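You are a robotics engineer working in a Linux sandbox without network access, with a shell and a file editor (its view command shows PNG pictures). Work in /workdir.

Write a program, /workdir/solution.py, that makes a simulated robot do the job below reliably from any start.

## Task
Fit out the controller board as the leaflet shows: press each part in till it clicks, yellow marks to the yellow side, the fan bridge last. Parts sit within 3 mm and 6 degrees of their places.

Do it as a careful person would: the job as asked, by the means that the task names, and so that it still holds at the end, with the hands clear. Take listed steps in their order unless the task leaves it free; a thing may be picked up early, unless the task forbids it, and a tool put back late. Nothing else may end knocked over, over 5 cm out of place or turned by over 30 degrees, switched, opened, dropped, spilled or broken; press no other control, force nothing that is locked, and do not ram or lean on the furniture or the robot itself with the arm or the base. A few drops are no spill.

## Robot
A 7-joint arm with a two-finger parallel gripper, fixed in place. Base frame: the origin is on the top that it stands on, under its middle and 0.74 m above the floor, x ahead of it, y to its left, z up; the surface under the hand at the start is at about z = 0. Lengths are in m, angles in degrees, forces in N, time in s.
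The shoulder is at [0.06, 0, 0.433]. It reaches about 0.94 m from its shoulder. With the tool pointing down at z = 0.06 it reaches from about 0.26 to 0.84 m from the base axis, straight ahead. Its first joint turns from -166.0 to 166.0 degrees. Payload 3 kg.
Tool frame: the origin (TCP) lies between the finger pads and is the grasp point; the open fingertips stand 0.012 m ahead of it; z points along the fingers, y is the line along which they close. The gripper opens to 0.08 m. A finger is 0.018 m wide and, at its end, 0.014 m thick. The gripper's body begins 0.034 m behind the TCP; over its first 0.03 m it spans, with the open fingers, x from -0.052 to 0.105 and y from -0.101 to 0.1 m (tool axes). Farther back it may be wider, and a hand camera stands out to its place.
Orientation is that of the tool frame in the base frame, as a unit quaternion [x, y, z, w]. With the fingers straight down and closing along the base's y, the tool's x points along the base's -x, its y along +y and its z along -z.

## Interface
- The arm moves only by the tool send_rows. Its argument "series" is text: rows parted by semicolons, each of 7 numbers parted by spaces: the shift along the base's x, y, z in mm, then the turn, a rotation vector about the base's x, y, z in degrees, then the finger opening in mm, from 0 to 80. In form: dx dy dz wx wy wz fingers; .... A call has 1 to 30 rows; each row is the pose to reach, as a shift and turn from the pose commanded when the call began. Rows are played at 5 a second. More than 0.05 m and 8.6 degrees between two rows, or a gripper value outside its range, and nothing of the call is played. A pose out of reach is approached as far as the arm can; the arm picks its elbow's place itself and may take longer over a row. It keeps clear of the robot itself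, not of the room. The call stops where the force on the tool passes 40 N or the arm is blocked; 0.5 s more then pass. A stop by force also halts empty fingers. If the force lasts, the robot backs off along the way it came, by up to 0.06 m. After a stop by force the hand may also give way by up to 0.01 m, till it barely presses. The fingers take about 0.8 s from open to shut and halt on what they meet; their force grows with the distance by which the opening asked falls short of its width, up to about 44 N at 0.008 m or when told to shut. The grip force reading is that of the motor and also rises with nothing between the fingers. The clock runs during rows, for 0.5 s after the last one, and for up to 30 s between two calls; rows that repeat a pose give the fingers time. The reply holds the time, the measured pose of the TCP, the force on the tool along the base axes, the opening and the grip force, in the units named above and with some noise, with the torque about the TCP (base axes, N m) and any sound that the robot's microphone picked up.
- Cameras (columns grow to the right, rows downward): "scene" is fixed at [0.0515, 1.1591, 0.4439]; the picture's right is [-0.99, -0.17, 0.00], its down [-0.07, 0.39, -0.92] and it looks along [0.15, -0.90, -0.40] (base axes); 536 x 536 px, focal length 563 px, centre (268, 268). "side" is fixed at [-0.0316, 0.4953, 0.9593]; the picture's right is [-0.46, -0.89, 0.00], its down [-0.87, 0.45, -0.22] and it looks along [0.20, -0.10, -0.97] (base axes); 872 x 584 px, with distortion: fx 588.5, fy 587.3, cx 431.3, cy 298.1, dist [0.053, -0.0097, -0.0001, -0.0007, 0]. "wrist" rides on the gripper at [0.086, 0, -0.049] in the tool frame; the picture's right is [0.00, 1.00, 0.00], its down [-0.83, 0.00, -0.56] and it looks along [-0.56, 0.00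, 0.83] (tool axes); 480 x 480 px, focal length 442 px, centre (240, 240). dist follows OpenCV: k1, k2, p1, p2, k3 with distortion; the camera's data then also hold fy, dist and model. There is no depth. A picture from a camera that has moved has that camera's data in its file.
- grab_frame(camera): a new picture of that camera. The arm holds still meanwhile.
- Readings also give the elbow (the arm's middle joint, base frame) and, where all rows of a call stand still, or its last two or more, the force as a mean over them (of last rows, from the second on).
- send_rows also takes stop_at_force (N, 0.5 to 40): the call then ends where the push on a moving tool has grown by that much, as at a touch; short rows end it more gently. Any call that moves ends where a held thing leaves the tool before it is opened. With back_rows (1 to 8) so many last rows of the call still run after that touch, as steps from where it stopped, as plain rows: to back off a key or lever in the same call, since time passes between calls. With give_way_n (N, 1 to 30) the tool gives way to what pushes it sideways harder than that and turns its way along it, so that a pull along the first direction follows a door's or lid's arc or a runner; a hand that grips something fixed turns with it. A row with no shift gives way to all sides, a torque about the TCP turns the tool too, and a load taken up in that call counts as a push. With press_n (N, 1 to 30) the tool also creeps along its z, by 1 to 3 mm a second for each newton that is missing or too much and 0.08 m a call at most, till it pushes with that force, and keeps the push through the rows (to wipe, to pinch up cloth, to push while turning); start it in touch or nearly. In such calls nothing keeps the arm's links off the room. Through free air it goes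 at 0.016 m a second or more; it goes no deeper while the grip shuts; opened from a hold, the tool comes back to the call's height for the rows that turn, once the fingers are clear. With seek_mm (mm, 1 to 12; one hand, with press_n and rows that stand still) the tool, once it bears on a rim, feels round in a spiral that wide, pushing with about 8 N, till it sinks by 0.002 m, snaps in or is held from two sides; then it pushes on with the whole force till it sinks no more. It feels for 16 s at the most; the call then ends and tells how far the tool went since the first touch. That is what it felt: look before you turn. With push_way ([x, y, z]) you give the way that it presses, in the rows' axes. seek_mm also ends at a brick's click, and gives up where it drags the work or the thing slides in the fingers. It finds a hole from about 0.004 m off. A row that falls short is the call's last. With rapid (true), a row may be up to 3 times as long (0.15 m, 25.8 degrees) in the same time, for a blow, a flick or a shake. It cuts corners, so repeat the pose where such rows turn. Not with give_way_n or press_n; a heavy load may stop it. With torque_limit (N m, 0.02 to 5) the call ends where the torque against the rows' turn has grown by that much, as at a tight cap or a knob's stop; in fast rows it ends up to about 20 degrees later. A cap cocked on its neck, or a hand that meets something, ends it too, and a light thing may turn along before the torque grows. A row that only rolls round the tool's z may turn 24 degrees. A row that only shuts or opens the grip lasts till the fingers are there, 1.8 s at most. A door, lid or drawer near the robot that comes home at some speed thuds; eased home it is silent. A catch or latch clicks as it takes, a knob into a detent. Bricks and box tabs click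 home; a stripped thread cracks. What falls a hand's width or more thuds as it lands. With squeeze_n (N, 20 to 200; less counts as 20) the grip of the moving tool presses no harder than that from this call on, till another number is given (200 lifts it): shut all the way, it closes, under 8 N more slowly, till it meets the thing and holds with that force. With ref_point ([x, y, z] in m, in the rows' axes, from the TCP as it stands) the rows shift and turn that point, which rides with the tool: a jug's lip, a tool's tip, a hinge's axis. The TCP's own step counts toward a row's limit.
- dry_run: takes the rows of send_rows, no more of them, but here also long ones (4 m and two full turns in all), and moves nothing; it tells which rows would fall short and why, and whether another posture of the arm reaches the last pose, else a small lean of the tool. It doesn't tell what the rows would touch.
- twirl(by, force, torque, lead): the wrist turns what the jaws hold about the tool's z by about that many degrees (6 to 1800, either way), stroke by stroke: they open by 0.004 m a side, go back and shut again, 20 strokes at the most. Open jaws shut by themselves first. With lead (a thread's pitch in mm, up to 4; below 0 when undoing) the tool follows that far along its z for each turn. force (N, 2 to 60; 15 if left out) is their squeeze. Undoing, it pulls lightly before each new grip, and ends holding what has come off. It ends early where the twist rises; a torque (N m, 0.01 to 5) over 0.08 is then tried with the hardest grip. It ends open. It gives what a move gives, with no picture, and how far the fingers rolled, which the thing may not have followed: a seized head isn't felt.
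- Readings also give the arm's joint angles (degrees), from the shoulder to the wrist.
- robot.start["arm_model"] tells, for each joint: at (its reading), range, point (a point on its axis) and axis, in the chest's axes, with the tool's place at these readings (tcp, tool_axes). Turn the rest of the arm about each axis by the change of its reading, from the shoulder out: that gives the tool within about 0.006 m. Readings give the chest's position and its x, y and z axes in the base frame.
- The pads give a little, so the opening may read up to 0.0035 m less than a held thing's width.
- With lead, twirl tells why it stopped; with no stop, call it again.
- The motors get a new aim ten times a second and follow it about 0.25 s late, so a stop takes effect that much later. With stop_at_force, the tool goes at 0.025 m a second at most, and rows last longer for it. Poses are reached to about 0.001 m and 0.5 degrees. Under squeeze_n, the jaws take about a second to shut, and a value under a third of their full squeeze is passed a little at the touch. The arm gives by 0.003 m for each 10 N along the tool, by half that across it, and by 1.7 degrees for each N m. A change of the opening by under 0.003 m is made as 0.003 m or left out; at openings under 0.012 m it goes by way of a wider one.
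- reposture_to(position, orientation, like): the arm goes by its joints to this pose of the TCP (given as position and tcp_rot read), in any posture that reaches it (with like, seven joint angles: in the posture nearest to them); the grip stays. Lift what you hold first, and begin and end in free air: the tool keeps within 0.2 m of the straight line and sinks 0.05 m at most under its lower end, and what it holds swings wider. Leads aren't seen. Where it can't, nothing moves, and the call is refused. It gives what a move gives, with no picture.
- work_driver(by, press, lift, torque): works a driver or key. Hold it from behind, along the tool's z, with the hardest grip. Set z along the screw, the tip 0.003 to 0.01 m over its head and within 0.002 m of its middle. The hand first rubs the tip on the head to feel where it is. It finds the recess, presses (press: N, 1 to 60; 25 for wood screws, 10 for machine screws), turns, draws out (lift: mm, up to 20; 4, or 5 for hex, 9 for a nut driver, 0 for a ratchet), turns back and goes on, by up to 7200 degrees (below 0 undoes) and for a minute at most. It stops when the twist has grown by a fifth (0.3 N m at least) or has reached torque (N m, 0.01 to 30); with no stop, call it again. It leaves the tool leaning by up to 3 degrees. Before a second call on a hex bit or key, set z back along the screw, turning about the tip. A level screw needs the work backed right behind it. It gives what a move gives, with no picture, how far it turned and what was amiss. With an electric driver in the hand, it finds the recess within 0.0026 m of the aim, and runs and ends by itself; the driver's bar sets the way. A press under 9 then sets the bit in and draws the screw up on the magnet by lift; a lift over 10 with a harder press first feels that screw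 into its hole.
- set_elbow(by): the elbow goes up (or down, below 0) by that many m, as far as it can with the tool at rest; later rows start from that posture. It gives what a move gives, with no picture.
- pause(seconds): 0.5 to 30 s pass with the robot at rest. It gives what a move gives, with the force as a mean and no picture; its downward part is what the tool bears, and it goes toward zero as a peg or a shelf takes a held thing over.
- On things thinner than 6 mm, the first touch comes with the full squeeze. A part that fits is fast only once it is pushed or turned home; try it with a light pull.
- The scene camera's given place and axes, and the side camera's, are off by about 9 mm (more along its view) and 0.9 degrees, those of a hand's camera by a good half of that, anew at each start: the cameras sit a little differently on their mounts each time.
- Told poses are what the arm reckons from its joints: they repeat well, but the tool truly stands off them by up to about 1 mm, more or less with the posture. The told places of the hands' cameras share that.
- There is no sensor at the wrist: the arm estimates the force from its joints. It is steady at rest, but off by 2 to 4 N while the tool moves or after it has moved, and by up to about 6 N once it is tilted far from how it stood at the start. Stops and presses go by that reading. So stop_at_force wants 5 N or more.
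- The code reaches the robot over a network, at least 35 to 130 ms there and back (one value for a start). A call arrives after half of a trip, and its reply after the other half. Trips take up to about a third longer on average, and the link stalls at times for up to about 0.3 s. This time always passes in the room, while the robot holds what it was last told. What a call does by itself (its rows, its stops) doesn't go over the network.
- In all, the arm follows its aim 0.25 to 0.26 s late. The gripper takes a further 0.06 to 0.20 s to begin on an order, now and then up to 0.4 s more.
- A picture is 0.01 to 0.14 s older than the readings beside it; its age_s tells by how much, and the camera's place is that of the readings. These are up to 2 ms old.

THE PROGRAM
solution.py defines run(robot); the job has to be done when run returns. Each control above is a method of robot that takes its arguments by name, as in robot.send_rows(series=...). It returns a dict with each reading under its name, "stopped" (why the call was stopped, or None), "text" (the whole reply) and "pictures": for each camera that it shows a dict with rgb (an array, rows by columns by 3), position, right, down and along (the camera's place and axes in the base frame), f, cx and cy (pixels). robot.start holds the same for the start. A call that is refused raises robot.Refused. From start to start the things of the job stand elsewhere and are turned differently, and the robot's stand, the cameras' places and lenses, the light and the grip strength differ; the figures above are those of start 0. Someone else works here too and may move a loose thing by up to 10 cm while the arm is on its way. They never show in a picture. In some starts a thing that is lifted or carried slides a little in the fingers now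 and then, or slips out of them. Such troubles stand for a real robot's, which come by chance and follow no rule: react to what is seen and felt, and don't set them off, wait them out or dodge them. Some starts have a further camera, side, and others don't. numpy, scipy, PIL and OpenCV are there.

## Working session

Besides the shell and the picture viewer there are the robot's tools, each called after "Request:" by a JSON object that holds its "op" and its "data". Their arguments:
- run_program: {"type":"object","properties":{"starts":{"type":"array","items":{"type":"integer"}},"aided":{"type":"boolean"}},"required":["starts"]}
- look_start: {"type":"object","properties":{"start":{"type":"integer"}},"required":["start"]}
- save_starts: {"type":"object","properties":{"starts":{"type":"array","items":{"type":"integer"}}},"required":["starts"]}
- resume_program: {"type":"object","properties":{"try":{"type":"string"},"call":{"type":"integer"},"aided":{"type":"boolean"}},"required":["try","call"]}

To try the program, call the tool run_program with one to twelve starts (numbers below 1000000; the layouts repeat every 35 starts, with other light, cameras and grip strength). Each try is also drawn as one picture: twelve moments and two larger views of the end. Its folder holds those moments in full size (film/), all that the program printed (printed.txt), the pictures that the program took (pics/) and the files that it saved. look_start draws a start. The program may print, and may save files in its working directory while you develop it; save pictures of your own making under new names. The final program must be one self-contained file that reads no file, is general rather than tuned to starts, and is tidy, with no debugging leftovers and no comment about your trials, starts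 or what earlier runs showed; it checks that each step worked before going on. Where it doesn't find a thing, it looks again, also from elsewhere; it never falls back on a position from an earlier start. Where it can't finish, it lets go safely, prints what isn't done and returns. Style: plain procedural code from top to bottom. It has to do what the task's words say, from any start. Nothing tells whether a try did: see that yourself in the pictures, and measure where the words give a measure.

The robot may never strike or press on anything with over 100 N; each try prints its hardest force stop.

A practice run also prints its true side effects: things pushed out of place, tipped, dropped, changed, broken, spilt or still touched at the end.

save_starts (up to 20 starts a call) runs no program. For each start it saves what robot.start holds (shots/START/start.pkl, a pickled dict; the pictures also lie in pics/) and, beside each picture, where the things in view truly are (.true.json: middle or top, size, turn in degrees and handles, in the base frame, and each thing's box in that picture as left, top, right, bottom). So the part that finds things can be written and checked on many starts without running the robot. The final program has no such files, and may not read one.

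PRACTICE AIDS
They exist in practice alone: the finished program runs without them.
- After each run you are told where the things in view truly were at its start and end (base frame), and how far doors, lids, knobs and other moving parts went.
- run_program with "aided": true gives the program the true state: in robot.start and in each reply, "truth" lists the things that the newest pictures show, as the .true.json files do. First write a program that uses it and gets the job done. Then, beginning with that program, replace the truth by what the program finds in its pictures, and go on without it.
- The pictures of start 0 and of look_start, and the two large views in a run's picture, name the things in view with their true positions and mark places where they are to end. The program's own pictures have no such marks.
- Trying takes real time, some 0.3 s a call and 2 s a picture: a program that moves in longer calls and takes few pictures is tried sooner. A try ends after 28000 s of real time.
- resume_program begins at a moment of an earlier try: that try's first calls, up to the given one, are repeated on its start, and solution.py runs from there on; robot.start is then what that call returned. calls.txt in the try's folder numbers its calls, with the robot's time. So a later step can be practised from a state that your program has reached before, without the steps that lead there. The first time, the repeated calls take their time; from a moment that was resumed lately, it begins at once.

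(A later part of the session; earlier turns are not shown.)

```bash
cd /workdir; cat src/s1_geometry.py src/s2_models.py; cat dev/exp_rel.py dev/exp_flip.py
```

```text
"""Fit out the controller board: find the loose parts, stand them up, press them in, fan bridge last.

Lengths are in mm and angles in degrees. Poses are 4 x 4 matrices, often in stacks. The board frame has its origin on
the table under the middle of the controller, x along its lettering and z up. A part's frame has its origin in the
middle of the face that meets the socket, with the pins along -z and the yellow mark towards -y.
"""
import cv2
import numpy as np
from scipy.spatial.transform import Rotation

cv2.setNumThreads(1)


class Record:
    """A set of named values."""

    def __init__(self, **values):
        vars(self).update(values)


# ------------------------------------------------------------------------------------------------------------- geometry

def turn(vector):
    """Rotation matrices of rotation vectors."""
    flat = np.radians(np.reshape(vector, (-1, 3)))
    return Rotation.from_rotvec(flat).as_matrix().reshape(np.shape(vector) + (3,))


def turn_vector(matrix):
    return Rotation.from_matrix(matrix[..., :3, :3]).as_rotvec(degrees=True)


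def pose(rotation=np.eye(3), position=(0, 0, 0)):
    position = np.asarray(position, float)
    out = np.zeros(np.broadcast_shapes(rotation.shape[:-2], position.shape[:-1]) + (4, 4))
    out[..., :3, :3], out[..., :3, 3], out[..., 3, 3] = rotation, position, 1
    return out


def shift(x=0, y=0, z=0):
    return pose(position=np.stack(np.broadcast_arrays(x, y, z), -1))


def spin(x=0, y=0, z=0):
    return pose(turn(np.stack(np.broadcast_arrays(x, y, z), -1)))


def nudge(step):
    """The pose of a shift followed by a rotation vector."""
    return pose(turn(step[..., 3:6]), step[..., :3])


def invert(frame):
    back = np.swapaxes(frame[..., :3, :3], -1, -2)
    return pose(back, -(back @ frame[..., :3, 3:])[..., 0])


def apply(frame, points):
    origin = frame[..., None, :3, 3] if np.ndim(points) > 1 else frame[..., :3, 3]
    return np.asarray(points, float) @ np.swapaxes(frame[..., :3, :3], -1, -2) + origin


def length(vectors):
    return np.linalg.norm(vectors, axis=-1)


def angle_between(first, second):
    trace = (first[..., :3, :3] * second[..., :3, :3]).sum((-1, -2))
    return np.degrees(np.arccos(np.clip((trace - 1) / 2, -1, 1)))


def tilt_of(frames):
    """The angle of the frames' z axes from straight up."""
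    return np.degrees(np.arccos(np.clip(frames[..., 2, 2], -1, 1)))


def grid(*axes):
    """All combinations of the given values, one flat array for each argument."""
    return [values.ravel() for values in np.meshgrid(*axes, indexing='ij')]


def sphere_points(count):
    height = 1 - (2 * np.arange(count) + 1) / count
    around = np.arange(count) * np.pi * (3 - 5 ** 0.5)
    return np.c_[np.sqrt(1 - height ** 2) * np.cos(around), np.sqrt(1 - height ** 2) * np.sin(around), height]


def frame_along(direction):
    """Rotations whose z axes are the given unit vectors."""
    across = np.cross(direction, [0.36, 0.48, 0.8])
    across /= length(across)[..., None]
    return np.stack([across, np.cross(direction, across), direction], -1)


CORNERS = np.stack(grid((-1, 1), (-1, 1), (-1, 1)), 1)


def solids(limits, frame=np.eye(4)):
    """Boxes given as (x from, x to, y from, y to, z from, z to) in a frame, as their poses and half sizes."""
    limits = np.reshape(limits, (-1, 3, 2)).astype(float)
    return frame @ pose(position=limits.mean(2)), (limits[..., 1] - limits[..., 0]) / 2


def joined(*groups):
    return tuple(np.concatenate(items) for items in zip(*groups))


def box_corners(group):
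    return apply(group[0], CORNERS * group[1][:, None])


def separation(first, first_half, second, second_half):
    """The widest gap between pairs of boxes along their separating axes; below zero where they overlap."""
    axes = np.swapaxes(first[:, :3, :3], 1, 2)
    cosine, offset = axes @ second[:, :3, :3], (axes @ (second - first)[:, :3, 3:])[..., 0]
    size, a, b = abs(cosine), [1, 2, 0], [2, 0, 1]
    own = abs(offset) - first_half - (size * second_half[:, None]).sum(2)
    other = abs((offset[..., None] * cosine).sum(1)) - (first_half[..., None] * size).sum(1) - second_half
    crossed = (abs(offset[:, b, None] * cosine[:, a] - offset[:, a, None] * cosine[:, b])
               - first_half[:, a, None] * size[:, b] - first_half[:, b, None] * size[:, a]
               - second_half[:, None, a] * size[:, :, b] - second_half[:, None, b] * size[:, :, a])
    sine = np.sqrt(np.maximum(1 - cosine ** 2, 1e-9))
    crossed = np.where(sine > 0.03, crossed / sine, -1e9).max((1, 2))
    return np.maximum(np.maximum(own.max(1), other.max(1)), crossed)


def clearance(frames, body, obstacles, enough=10.0):
    """For each frame, the least gap between the body's boxes in that frame and the obstacles, up to enough."""
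    gaps, back = np.full(len(frames), float(enough)), invert(obstacles[0])

    def distances(points, which):
        return length(np.maximum(abs(apply(back[which], points)) - obstacles[1][which, None], 0))

    for box, half in zip(*body):
        live, reach = np.nonzero(gaps > -1)[0], length(half) + enough
        for chunk in np.array_split(live, len(live) // 1000 + 1) if len(live) else []:
            placed = frames[chunk] @ box
            middle = placed[:, :3, 3].mean(0, keepdims=True)
            extent = length(placed[:, :3, 3] - middle).max()
            around = np.nonzero(distances(middle, slice(None))[:, 0] < reach + extent)[0]
            near, index = np.nonzero(distances(placed[:, :3, 3], around) < reach)
            near = around[near]
            height = (abs(placed[index, 2, :3]) * half).sum(1) + (abs(back[near, :3, 2]) * obstacles[1][near]).sum(1)
            level = abs(placed[index, 2, 3] - obstacles[0][near, 2, 3]) < height + enough
            near, index = near[level], index[level]
            halves = np.broadcast_to(half, (len(index), 3))
            apart = separation(placed[index], halves, obstacles[0][near], obstacles[1][near])
            np.minimum.at(gaps, chunk[index], apart)
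    return gaps


# ----------------------------------------------------------------------------------------- the board and parts as boxes

# Colours relative to the kit's beige: the pale and the full end of each in (log red/green, log blue/green), the
# scatter about that line, and the mean and scatter of log brightness. The parts' colours come first, up to 'paper'.
COLOURS = {
    'blue': (-0.17, 0.38, -0.78, 0.72, 0.1, -0.5, 0.6),
    'red': (0.25, 0.08, 1.2, 0, 0.06, -0.5, 0.6),
    'green': (-0.3, -0.12, -0.75, -0.38, 0.05, -0.5, 0.5),
    'purple': (0.08, 0.3, 0.33, 0.8, 0.05, -0.5, 0.6),
    'orange': (0.3, -0.2, 0.6, -0.58, 0.06, -0.3, 0.5),
    'yellow': (0.05, -0.3, 0.13, -1.1, 0.06, -0.4, 0.55),
    'gold': (0.03, -0.15, 0.17, -0.7, 0.07, -0.5, 0.7),
    'navy': (-0.1, 0.27, -0.28, 0.58, 0.06, -0.9, 0.4),
    'white': (-0.05, 0.1, 0, 0, 0.05, 0, 0.45),
    'black': (-0.05, 0.1, 0, -0.02, 0.05, -1.1, 0.35),
    'slate': (-0.07, 0.13, -0.09, 0.16, 0.025, -0.65, 0.33),
    'metal': (-0.06, 0.12, -0.03, 0.08, 0.04, -0.1, 0.7),
    'paper': (-0.04, 0.08, -0.03, 0.06, 0.025, 0.15, 0.25),
    'kit': (-0.01, 0.01, 0, -0.01, 0.025, -0.1, 0.33),
    'table': (-0.08, 0.12, -0.09, 0.15, 0.025, -0.1, 0.22),
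    'dark': (-0.06, 0.13, -0.03, 0.08, 0.035, -0.75, 0.45),
    'pcb': (-0.2, -0.02, -0.65, -0.24, 0.05, -0.5, 0.4),
    'label': (-0.05, 0.1, -0.03, 0.06, 0.04, 0, 0.7),
}
COLOUR_NAMES = list(COLOURS)
FLAT = [(90, 0), (90, 90), (90, 180), (90, 270)]


def box(colour, size_x, size_y, bottom, top, x=0.0, y=0.0, sharp=True):
    """A coloured box; one that isn't sharp stands in for a round shape, whose edges are not looked for."""
    limits = (x - size_x / 2, x + size_x / 2, y - size_y / 2, y + size_y / 2, bottom, top)
    return Record(colour=colour, limits=limits, sharp=sharp)


def module(board, top, size_x, size_y, row, pins, pitch):
    """A small circuit board with a yellow edge and two rows of pins."""
    return ([box(board, size_x, size_y, 2.5, 4.1), box('yellow', size_x + 0.2, 2.6, 2.5, 4.3, y=1.2 - size_y / 2),
             box('yellow', pins * pitch + 0.5 * (pins > 8), 2.5, 0, 2.5, y=-row),
             box('black', pins * pitch + 0.5 * (pins > 8), 2.5, 0, 2.5, y=row)] + top
            + [box('gold', 0.6, 0.6, -6, 0, (i - (pins - 1) / 2) * pitch, y) for i in range(pins) for y in (-row, row)])


def new_kind(boxes, sign, body, pins, keyed=False, tipping=None, slim=False, flat=False, lying=FLAT):
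    """A kind of part. Sign is the colour that it is found by; body and pins are its bulk. Tipping is the lean from
    which it still settles on its pins, if it can stand on them. A slim part can go into its socket with the hand
    leaning. A flat one is pressed in only when held by its broad faces, since it would fold over between the pads
    otherwise. Lying lists how it rests on its sides: by its tilt, and by its turn about its own z axis."""
    return Record(boxes=boxes, sign=sign, body=body, pins=pins, keyed=keyed, tipping=tipping, slim=slim, flat=flat,
                  lying=lying)


def driver(colour):
    sink = [box(colour, 14, 11.2, 4.1, 6.8, y=0.3)]
    sink += [box(colour, 1.25, 11.2, 6.8, 16, (i - 2.5) * 2.55, 0.3) for i in range(6)]
    return new_kind(module('white', sink, 20.2, 15.3, 6.35, 8, 2.54), colour,
                    [(-7, 7, -5.2, 5.4, 4.1, 16), (-10.1, 10.1, -7.6, 7.6, 0, 4.1)], [(-9.2, 9.2, -6.7, 6.7, -6, 0)],
                    keyed=True, tipping=14, lying=[(94, 90), (103, 270), (105, 0), (105, 180)])


def fuse(colour):
    boxes = [box(colour, 18.8, 4.7, 0, 10.8), box(colour, 19, 5.4, 10.8, 12.7)]
    boxes += [box('metal', 5.2, 0.6, -6.6, 0, x) for x in (-4.65, 4.65)]
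    return new_kind(boxes, colour, [(-9.5, 9.5, -2.5, 2.5, 0, 12.7)], [(-7.3, 7.3, -0.3, 0.3, -6.6, 0)],
                    slim=True, flat=True)


def relay():
    boxes = [box('slate', 22.8, 15.5, 0, 21.9)]
    boxes += [box('gold', 4.9, 0.6, -7.2, 0, x, y) for x in (-4.8, 4.8) for y in (-4.5, 4.5)]
    return new_kind(boxes, 'slate', [(-11.5, 11.5, -7.8, 7.8, 0, 22)], [(-7.3, 7.3, -4.8, 4.8, -7.2, 0)], tipping=4)


def radio():
    return new_kind(module('navy', [box('metal', 19.6, 15.5, 4.1, 9.8, y=1)], 24.8, 21.8, 9.5, 10, 2.2), 'yellow',
                    [(-9.8, 9.8, -6.8, 8.8, 4.1, 9.8), (-12.4, 12.4, -10.9, 10.9, 0, 4.1)],
                    [(-10.2, 10.2, -9.8, 9.8, -6, 0)], keyed=True, tipping=20)


def plug():
    boxes = [box('green', 20.6, 13.1, 0, 13.9), box('green', 17.7, 5.7, -6.8, 0),
             box('yellow', 20, 2.7, 13.5, 14.2, y=-5.25)]
    for x in (-7.6, -2.5, 2.5, 7.6):
        boxes += [box('white', 3.2, 3.2, 13.8, 14, x, 0.8, False), box('black', 3.2, 0.1, 3.4, 6.6, x, -6.55, False)]
    return new_kind(boxes, 'green', [(-10.3, 10.3, -6.5, 6.5, 0, 14)], [(-8.9, 8.9, -2.9, 2.9, -6.8, 0)],
                    keyed=True, tipping=4)


def memory_stick():
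    boxes = [box('purple', 16.3, 7.6, 0, 26.7), box('metal', 12, 4.5, -8, 0),
             box('yellow', 12, 2.7, 17.1, 27.1, y=-2.75)]
    return new_kind(boxes, 'purple', [(-8.4, 8.4, -4, 4, 0, 27)], [(-6, 6, -2.3, 2.3, -8, 0)],
                    keyed=True, tipping=0.5, slim=True)


def bridge():
    boxes = [box('black', 39.8, 39.8, 13, 23.5), box('orange', 41, 41, 9.2, 12.9, sharp=False)]
    for side in (-1, 1):
        boxes += [box('orange', 79, 17.9, 9.2, 13, side * 59.5), box('orange', 12, 12, 0, 9.2, side * 92, sharp=False),
                  box('orange', 5, 5, -8, 0, side * 92, sharp=False)]
    body = [(-20, 20, -20, 20, 13, 23.5), (-99, 99, -9, 9, 9, 13), (-13, 13, -23, 23, 9, 13), (-19, 19, -19, 19, 9, 13),
            (-99, -85, -7, 7, 0, 9), (85, 99, -7, 7, 0, 9)]
    return new_kind(boxes, 'orange', body, [(-95, -89, -3, 3, -8, 0), (89, 95, -3, 3, -8, 0)], slim=True,
                    lying=[(50, 90), (50, 270), (106, 90), (106, 270)])


KINDS = {'blue driver': driver('blue'), 'red driver': driver('red'), 'red fuse': fuse('red'), 'blue fuse': fuse('blue'),
         'radio': radio(), 'relay': relay(), 'memory stick': memory_stick(), 'plug': plug(), 'fan bridge': bridge()}

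# The leaflet's steps in their order: the part and the middle of its seat.
STEPS = [('blue driver', -60, 32, 34.6), ('blue driver', -20, 32, 34.6), ('blue driver', 20, 32, 34.6),
         ('red driver', 60, 32, 34.6), ('red fuse', -70, -8, 34.6), ('blue fuse', -28, -8, 34.6),
         ('radio', 68, -10, 34.6), ('relay', 18, -10, 34.6), ('memory stick', 52, -48, 34.6),
         ('plug', -68, -46, 34.6), ('plug', -24, -46, 34.6), ('fan bridge', 0, 32, 46)]

# Sockets: colour, size, size of a slot, the slots' offsets. The kit's holders are 5 mm larger and have the same slots.
SOCKETS = {'blue driver': ('dark', 25, 19.2, 20.6, 2.8, (-6.35, 6.35)),
           'red driver': ('dark', 25, 19.2, 20.6, 2.8, (-6.35, 6.35)),
           'red fuse': ('red', 22, 9, 16.4, 2.8, (0,)), 'blue fuse': ('blue', 22, 9, 16.4, 2.8, (0,)),
           'radio': ('dark', 27, 25.6, 22.6, 2.8, (-9.5, 9.5)), 'relay': ('dark', 25, 18, 16.4, 2.8, (-4.5, 4.5)),
           'memory stick': ('white', 18.2, 10.4, 14, 6.2, (0,)), 'plug': ('green', 24, 13, 20, 7.6, (0,))}
HOLDERS = [('blue driver', -255, -55), ('blue driver', -205, -55), ('blue driver', -155, -55), ('red driver', -255, 5),
           ('red fuse', -205, 5), ('blue fuse', -155, 5), ('relay', 155, 5), ('radio', 210, 5), ('plug', 155, -55),
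           ('plug', 210, -55), ('memory stick', 262, -25)]
KIT_TOP, HOLDER_TOP, PCB_TOP = 12, 21.8, 25.6


def board_boxes():
    """The kit and the empty controller, from the bottom up."""
    boxes = [box('kit', 600, 220, 0, KIT_TOP, y=10), box('label', 122, 15, KIT_TOP, KIT_TOP + 0.1, y=-87, sharp=False)]
    for x, y in zip(*grid((-1, 1), (-1, 1))):
        boxes += [box('orange', 23, 5, KIT_TOP, 20, x * 101.5, y * 72.5, sharp=False),
                  box('orange', 5, 20, KIT_TOP, 20, x * 110.5, y * 65, sharp=False)]
    boxes += [box('dark', 14, 14, KIT_TOP, HOLDER_TOP, x, 94, sharp=False) for x in (-277, -93)]
    for name, x, y in HOLDERS:
        _, size_x, size_y, slot_x, slot_y, rows = SOCKETS[name]
        boxes.append(box('dark', size_x + 5, size_y + 5, KIT_TOP, HOLDER_TOP, x, y))
        boxes += [box('black', slot_x, slot_y - 0.2, HOLDER_TOP - 0.1, HOLDER_TOP + 0.02, x, y + row) for row in rows]
    boxes += [box('metal', 216, 140, KIT_TOP, PCB_TOP - 0.2, sharp=False), box('pcb', 204, 126, PCB_TOP - 0.2, PCB_TOP)]
    for name, x, y, top in STEPS[:-1]:
        colour, size_x, size_y, slot_x, slot_y, rows = SOCKETS[name]
        keyed = KINDS[name].keyed
        if 'driver' in name:
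            boxes.append(box(KINDS[name].sign, size_x + 6, size_y + 6, PCB_TOP, PCB_TOP + 0.1, x, y, sharp=False))
        boxes.append(box(colour, size_x, size_y, PCB_TOP, top, x, y))
        boxes += [box('black', slot_x, slot_y, top - 0.1, top + 0.02, x, y + row)
                  for row in rows if row >= 0 or not keyed]
        if keyed:
            boxes.append(box('yellow', slot_x + 0.2, 2.5, PCB_TOP + 1, top + 0.1, x, y - size_y / 2 + 1.15))
    return boxes + [box('dark', 14, 14, PCB_TOP, 46, x, 32, sharp=False) for x in (-92, 92)]


def make_model(boxes, spacing):
    """Boxes as arrays, with points along their edges."""
    limits = np.array([item.limits for item in boxes], float)
    low, high = limits[:, 0::2], limits[:, 1::2]
    owners, points, ways = [], [], []
    for index, axis, first, second in zip(*grid(np.arange(len(boxes)), (0, 1, 2), (0, 1), (0, 1))):
        size = np.roll(high[index] - low[index], -axis)
        if boxes[index].sharp and size[0] > 1.4 and (first or size[1] > 0.3) and (second or size[2] > 0.3):
            count = max(1, round(size[0] / spacing / (1 + size[0] / 150)))
            share = np.c_[(np.arange(count) + 0.5) / count, np.full(count, first), np.full(count, second)]
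            points.append(low[index] + np.roll(share * size, axis, 1))
            owners += [index] * count
            ways += [axis] * count
    return Record(low=low, high=high, colours=np.array([COLOUR_NAMES.index(item.colour) for item in boxes]),
                  edges=np.vstack(points), owners=np.array(owners), ways=np.eye(3)[ways],
                  corners=box_corners(solids(limits)))


def cast(model, origins, rays):
    """How far along each ray the model is met, which box (-1 for none), and the axis of the face."""
    steep = (1 / np.where(abs(rays) < 1e-9, 1e-9, rays)).astype(np.float32).T[..., None]
    origins = np.atleast_2d(origins).T[..., None]
    first = (model.low.T[:, None] - origins).astype(np.float32) * steep
    second = (model.high.T[:, None] - origins).astype(np.float32) * steep
    entries = np.minimum(first, second)
    entry = entries.max(0)
    entry[(entry > np.maximum(first, second).min(0)) | (entry <= 0)] = 1e9
    each, nearest = np.arange(len(entry)), entry.argmin(1)
    distance = entry[each, nearest]
    return distance, np.where(distance < 1e9, nearest, -1), entries[:, each, nearest].argmax(0)


def truth_now(tag):
    take_picture()
    print(tag, [(t['centre'], t['yaw'], t['tilt']) for t in TRUTH if 'bridge' in t['name']], 'F', world.reply['ft_force'], world.reply['position'], 'tilt %.0f' % (180 - tilt_of(tool_now())), opening_now())
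def _run(robot):
    connect(robot); world.opening = 0
    print(robot.start['text'][:900])
    truth_now('start'); robot.grab_frame(camera='scene')
    set_fingers(released(opening_now() + 0.8)); truth_now('released')
    move(hover(tool_now()), 10); truth_now('away')
    set_fingers(80); truth_now('open')


def truth_now(tag):
    take_picture()
    note('   T', tag, [(apply(invert(world.board), 1000 * np.array(t['centre'])).round(1), t['yaw'], t['tilt']) for t in TRUTH if 'bridge' in t['name']], 'F', world.reply['ft_force'])
def let_go():
    part = world.held
    truth_now('before release ' + where(tool_now() @ part.in_hand) + ' grip %s' % apply(invert(part.in_hand), (0, 0, 6)).round(1))
    part.pose, part.sure, world.held = tool_now() @ part.in_hand, False, None
    set_fingers(released(opening_now() + 0.8))
    truth_now('released')
    away = hover(tool_now())
    if not move(away, 10):
        move(away, 10, stop_at_force=15)
    truth_now('away')
_lower = lower
def lower(depth, force, step=1.0):
    if world.held: truth_now('before lower ' + where(tool_now() @ world.held.in_hand))
    return _lower(depth, force, step)
def _run(robot):
    connect(robot); prepare_kinds()
    pictures = learn_scene()
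    learn_white(pictures)
    foot = find_leaflet(pictures); world.leaflet = foot
    world.furniture[1] = leaflet_solids(foot @ shift(y=-3), 215)
    world.furniture.append(cloth_solids(pictures)); dump(pictures)
    for name, *seat in STEPS[:-1]:
        part = new_part(KINDS[name], (world.board @ shift(*seat))[None], 300, None); part.sure = part.seated = True
        world.parts.append(part)
    survey(pictures)
    seat = STEPS[-1][1:]
    for i in range(4):
        part = find('fan bridge'); plan = plan_for(part, seat)
        if not plan: break
        carry_out(plan, seat)
        world.laid = (world.laid + 1) * (plan.purpose == 'lay')
        if part.seated: break
    withdraw()
```

```bash
cd /workdir; cp dev/exp_rel_built.py solution.py; sed -n 845,862p runs/041_start306/calls.txt | cut -c1-260; tail -20 solution.py
```

```text
845 1368.9 s send_rows
846 1369.8 s send_rows
847 1370.5 s send_rows
848 1372.4 s send_rows
849 1374.8 s send_rows
850 1376.0 s reposture_to
851 1381.4 s reposture_to
852 1382.4 s reposture_to
853 1383.8 s send_rows
854 1386.5 s send_rows
855 1387.8 s send_rows
856 1389.4 s send_rows
857 1391.0 s send_rows
858 1392.7 s reposture_to
859 1394.4 s reposture_to
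860 1394.5 s grab_frame
861 1396.5 s reposture_to
862 1396.5 s grab_frame
def run(robot):
    import time, traceback, pickle
    np.set_printoptions(precision=2, suppress=True, linewidth=200)
    try:
        _run(robot)
    except Exception:
        traceback.print_exc(file=LOG); print('CRASH', traceback.format_exc()[-300:])
    note('cpu %.0f' % time.process_time()); LOG.flush()


def truth_now(tag):
    take_picture()
    print(tag, [(t['centre'], t['yaw'], t['tilt']) for t in TRUTH if 'bridge' in t['name']], 'F', world.reply['ft_force'], world.reply['position'], 'tilt %.0f' % (180 - tilt_of(tool_now())), opening_now())
def _run(robot):
    connect(robot); world.opening = 0
    print(robot.start['text'][:900])
    truth_now('start'); robot.grab_frame(camera='scene')
    set_fingers(released(opening_now() + 0.8)); truth_now('released')
    move(hover(tool_now()), 10); truth_now('away')
    set_fingers(80); truth_now('open')
```

Request:
{"op": "resume_program", "data": {"try": "041_start306", "call": 854, "aided": true}}

```text
start 306: the program ran to its end; ended at 1391 s after 8 calls; force stops 0; side effects: none; picture: runs/045_start306/film.png
truly, at the start (base frame, m): blue stepper driver middle [0.712, 0.347, 0.019], turned -48.0 degrees; blue stepper driver middle [0.706, 0.442, 0.008], turned 85.0 degrees; blue stepper driver middle [0.577, 0.331, 0.019], turned 85.0 degrees; red stepper driver middle [0.595, 0.454, 0.019], turned -69.0 degrees; red blade fuse middle [0.57, 0.28, 0.015], turned 57.0 degrees; blue blade fuse middle [0.615, 0.295, 0.015], turned -140.0 degrees; grey relay middle [0.367, 0.002, 0.02], turned -156.0 degrees; silver radio module middle [0.311, 0.09, 0.02], turned -78.0 degrees; green terminal plug middle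 [0.303, -0.012, 0.019], turned -172.0 degrees; green terminal plug middle [0.25, 0.057, 0.019], turned -66.0 degrees; purple memory stick middle [0.264, 0.03, 0.031], turned -135.0 degrees; orange fan bridge middle [0.683, 0.229, 0.016], turned -137.0 degrees; leaflet middle [0.623, -0.058, 0.133], turned -137.0 degrees; controller board middle [0.467, 0.198, 0.029], turned -135.0 degrees; controller kit board middle [0.474, 0.191, 0.011], turned -135.0 degrees
truly, at the end (base frame, m): blue stepper driver middle [0.504, 0.19, 0.04], turned -135.0 degrees; blue stepper driver middle [0.532, 0.218, 0.04], turned -135.0 degrees; blue stepper driver middle [0.476, 0.162, 0.04], turned -135.0 degrees; red stepper driver middle [0.447, 0.134, 0.04], turned -135.0 degrees; red blade fuse middle [0.511, 0.254, 0.038], turned -135.0 degrees; blue blade fuse middle [0.482, 0.224, 0.038], turned -135.0 degrees; grey relay middle [0.448, 0.193, 0.043], turned -135.0 degrees; silver radio module middle [0.412, 0.158, 0.037], turned -135.0 degrees; green terminal plug middle [0.452, 0.248, 0.038], turned -135.0 degrees; green terminal plug middle [0.483, 0.279, 0.039], turned -136.0 degrees; purple memory stick middle [0.397, 0.196, 0.044], turned -135.0 degrees; orange fan bridge middle [0.656, 0.322, 0.036], turned 44.0 degrees; blue cloth middle [0.798, 0.495, 0.023], its own corners [[0.761, 0.566, 0.001], [0.686, 0.482, 0.007], [0.877, 0.465, 0.001], [0.831, 0.55, 0.018]], 21% lying open; controller board middle [0.467, 0.199, 0.029], turned -135.0 degrees; controller kit board middle [0.474, 0.191, 0.011], turned -135.0 degrees; leaflet middle [0.623, -0.058, 0.133], turned -137.0 degrees
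time_s: 1386.1
position: [0.6528, 0.3262, 0.0598]
tcp_rot: [0.856, -0.355, -0.346, -0.145]
ft_force: [-0.7, -1.2, 2.5]
torque: [-0.24, -0.21, 0.02]
gripper_width: 0.0389
grip_force: 36.3
joint angles: [18.3, 69.5, 1.4, 65.4, 39.7, 72.4, -137.7]
elbow: [0.3679, 0.1039, 0.4658]
joints allow a turn about the tool's z of: [260.0, -100.0]
chest position: [0.0, 0.0002, 0.433]
chest axes: [[1.0, 0.0, 0.0], [0.0, 1.0, 0.0], [0.0, 0.0, 1.0]]
stopped in row 10: the force on the tool changed by as much as was asked; the commanded pose now lies on the row's line, as far along as the tool got
start [([0.657, 0.322, 0.036], 44.0, 105)] F [-0.7, -1.2, 2.5] [0.6528, 0.3262, 0.0598] tilt 44 38.9
released [([0.656, 0.322, 0.036], 44.0, 107)] F [-0.4, -1.1, 1.7] [0.6528, 0.3262, 0.0598] tilt 44 45.0
away [([0.656, 0.322, 0.036], 44.0, 107)] F [-0.1, -1.9, 0.5] [0.6631, 0.3154, 0.0972] tilt 44 45.0
open [([0.656, 0.322, 0.036], 44.0, 107)] F [-0.4, -1.5, 0.8] [0.6635, 0.3154, 0.0976] tilt 44 79.8
```

```bash
cd /workdir; cp dev/final_v1.py solution.py; cat dev/raw.py; ls runs/041_start306/pics | wc -l; ls runs/041_start306/pics | sed -n '1,400p' | tr '\n' ' ' | cut -c1-1500; echo; grep -c grab runs/041_start306/calls.txt; awk '$1<=860 && /grab/' runs/041_start306/calls.txt | wc -l; sed -n 856,960p runs/041_start306/calls.txt | tr '\n' ';'
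```

```text
import sys,glob,os,cv2,numpy as np
run=sys.argv[1]; F=sorted(glob.glob(f'/workdir/runs/{run}/pics/*_wrist.png'),key=lambda f:int(os.path.basename(f).split('_')[0]))
idx=[]
for a in sys.argv[2:]:
    idx+=list(range(int(a.split('-')[0]),int(a.split('-')[-1])+1))
ims=[]
for i in idx:
    im=cv2.resize(cv2.imread(F[i]),(300,300)); cv2.putText(im,str(i),(2,14),0,0.5,(0,0,0),3); cv2.putText(im,str(i),(2,14),0,0.5,(255,255,255),1); ims.append(im)
c=5; ims+=[ims[0]*0]*(-len(ims)%c)
cv2.imwrite('/workdir/pics/a.png',np.vstack([np.hstack(ims[i:i+c]) for i in range(0,len(ims),c)]))
328
000_scene.json 000_scene.png 000_side.json 000_side.png 000_wrist.json 000_wrist.png 001_scene.json 001_scene.png 004_wrist.json 004_wrist.png 007_wrist.json 007_wrist.png 009_wrist.json 009_wrist.png 011_wrist.json 011_wrist.png 013_wrist.json 013_wrist.png 016_wrist.json 016_wrist.png 018_wrist.json 018_wrist.png 020_wrist.json 020_wrist.png 023_wrist.json 023_wrist.png 025_wrist.json 025_wrist.png 028_wrist.json 028_wrist.png 032_wrist.json 032_wrist.png 036_wrist.json 036_wrist.png 047_wrist.json 047_wrist.png 055_wrist.json 055_wrist.png 058_wrist.json 058_wrist.png 062_wrist.json 062_wrist.png 075_wrist.json 075_wrist.png 097_wrist.json 097_wrist.png 099_wrist.json 099_wrist.png 1005_wrist.json 1005_wrist.png 1007_wrist.json 1007_wrist.png 1010_wrist.json 1010_wrist.png 1027_wrist.json 1027_wrist.png 1029_wrist.json 1029_wrist.png 1032_wrist.json 1032_wrist.png 103_wrist.json 103_wrist.png 1049_wrist.json 1049_wrist.png 1051_wrist.json 1051_wrist.png 1055_wrist.json 1055_wrist.png 1072_wrist.json 1072_wrist.png 1074_wrist.json 1074_wrist.png 1077_wrist.json 1077_wrist.png 1094_wrist.json 1094_wrist.png 1096_wrist.json 1096_wrist.png 1099_wrist.json 1099_wrist.png 1117_wrist.json 1117_wrist.png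 1119_wrist.json 1119_wrist.png 1122_wrist.json 1122_wrist.png 1139_wrist.json 1139_wrist.png 1141_wrist.json 1141_wrist.png 1144_wrist.json 1144_wrist.png 1162_wrist.json 1162_wrist.png 1164_wrist.json 1164_wrist.png 1167_wrist.json 1167_wrist.png 1184_wrist.json 1184_wrist.png 11

161
124
856 1389.4 s send_rows;857 1391.0 s send_rows;858 1392.7 s reposture_to;859 1394.4 s reposture_to;860 1394.5 s grab_frame;861 1396.5 s reposture_to;862 1396.5 s grab_frame;863 1400.6 s send_rows;864 1403.0 s reposture_to;865 1403.0 s grab_frame;866 1405.5 s send_rows;867 1406.3 s send_rows;868 1407.1 s send_rows;869 1407.8 s send_rows;870 1409.5 s send_rows;871 1411.9 s send_rows;872 1413.0 s reposture_to;873 1418.8 s reposture_to;874 1419.8 s reposture_to;875 1421.2 s send_rows;876 1423.9 s send_rows;877 1425.0 s send_rows;878 1426.4 s send_rows;879 1428.0 s send_rows;880 1429.8 s reposture_to;881 1431.5 s reposture_to;882 1431.5 s grab_frame;883 1433.6 s reposture_to;884 1433.6 s grab_frame;885 1437.5 s send_rows;886 1439.9 s reposture_to;887 1439.9 s grab_frame;888 1442.4 s send_rows;889 1443.2 s send_rows;890 1444.0 s send_rows;891 1444.8 s send_rows;892 1446.6 s send_rows;893 1449.0 s send_rows;894 1450.1 s reposture_to;895 1455.9 s reposture_to;896 1456.9 s reposture_to;897 1458.4 s send_rows;898 1461.3 s send_rows;899 1462.5 s send_rows;900 1463.8 s send_rows;901 1465.8 s send_rows;902 1467.5 s reposture_to;903 1469.3 s reposture_to;904 1469.4 s grab_frame;905 1471.4 s reposture_to;906 1471.4 s grab_frame;907 1476.6 s send_rows;908 1478.9 s reposture_to;909 1479.0 s grab_frame;910 1481.4 s send_rows;911 1482.2 s send_rows;912 1483.0 s send_rows;913 1483.7 s send_rows;914 1485.4 s send_rows;915 1487.9 s send_rows;916 1489.1 s reposture_to;917 1494.5 s reposture_to;918 1495.5 s reposture_to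;919 1496.9 s send_rows;920 1499.5 s send_rows;921 1500.8 s send_rows;922 1502.4 s send_rows;923 1504.0 s send_rows;924 1505.8 s reposture_to;925 1507.5 s reposture_to;926 1507.6 s grab_frame;927 1509.6 s reposture_to;928 1509.6 s grab_frame;929 1515.0 s send_rows;930 1517.3 s reposture_to;931 1517.4 s grab_frame;932 1519.9 s send_rows;933 1520.6 s send_rows;934 1521.5 s send_rows;935 1522.3 s send_rows;936 1524.0 s send_rows;937 1526.4 s send_rows;938 1527.5 s reposture_to;939 1533.0 s reposture_to;940 1534.0 s reposture_to;941 1535.4 s send_rows;942 1538.8 s send_rows;943 1540.0 s send_rows;944 1541.6 s send_rows;945 1543.2 s send_rows;946 1544.9 s reposture_to;947 1546.6 s reposture_to;948 1546.6 s grab_frame;949 1548.6 s reposture_to;950 1548.7 s grab_frame;951 1553.3 s send_rows;952 1555.7 s reposture_to;953 1555.8 s grab_frame;954 1558.3 s send_rows;955 1559.0 s send_rows;956 1559.8 s send_rows;957 1560.6 s send_rows;958 1561.8 s send_rows;959 1564.1 s send_rows;960 1565.3 s reposture_to;
```

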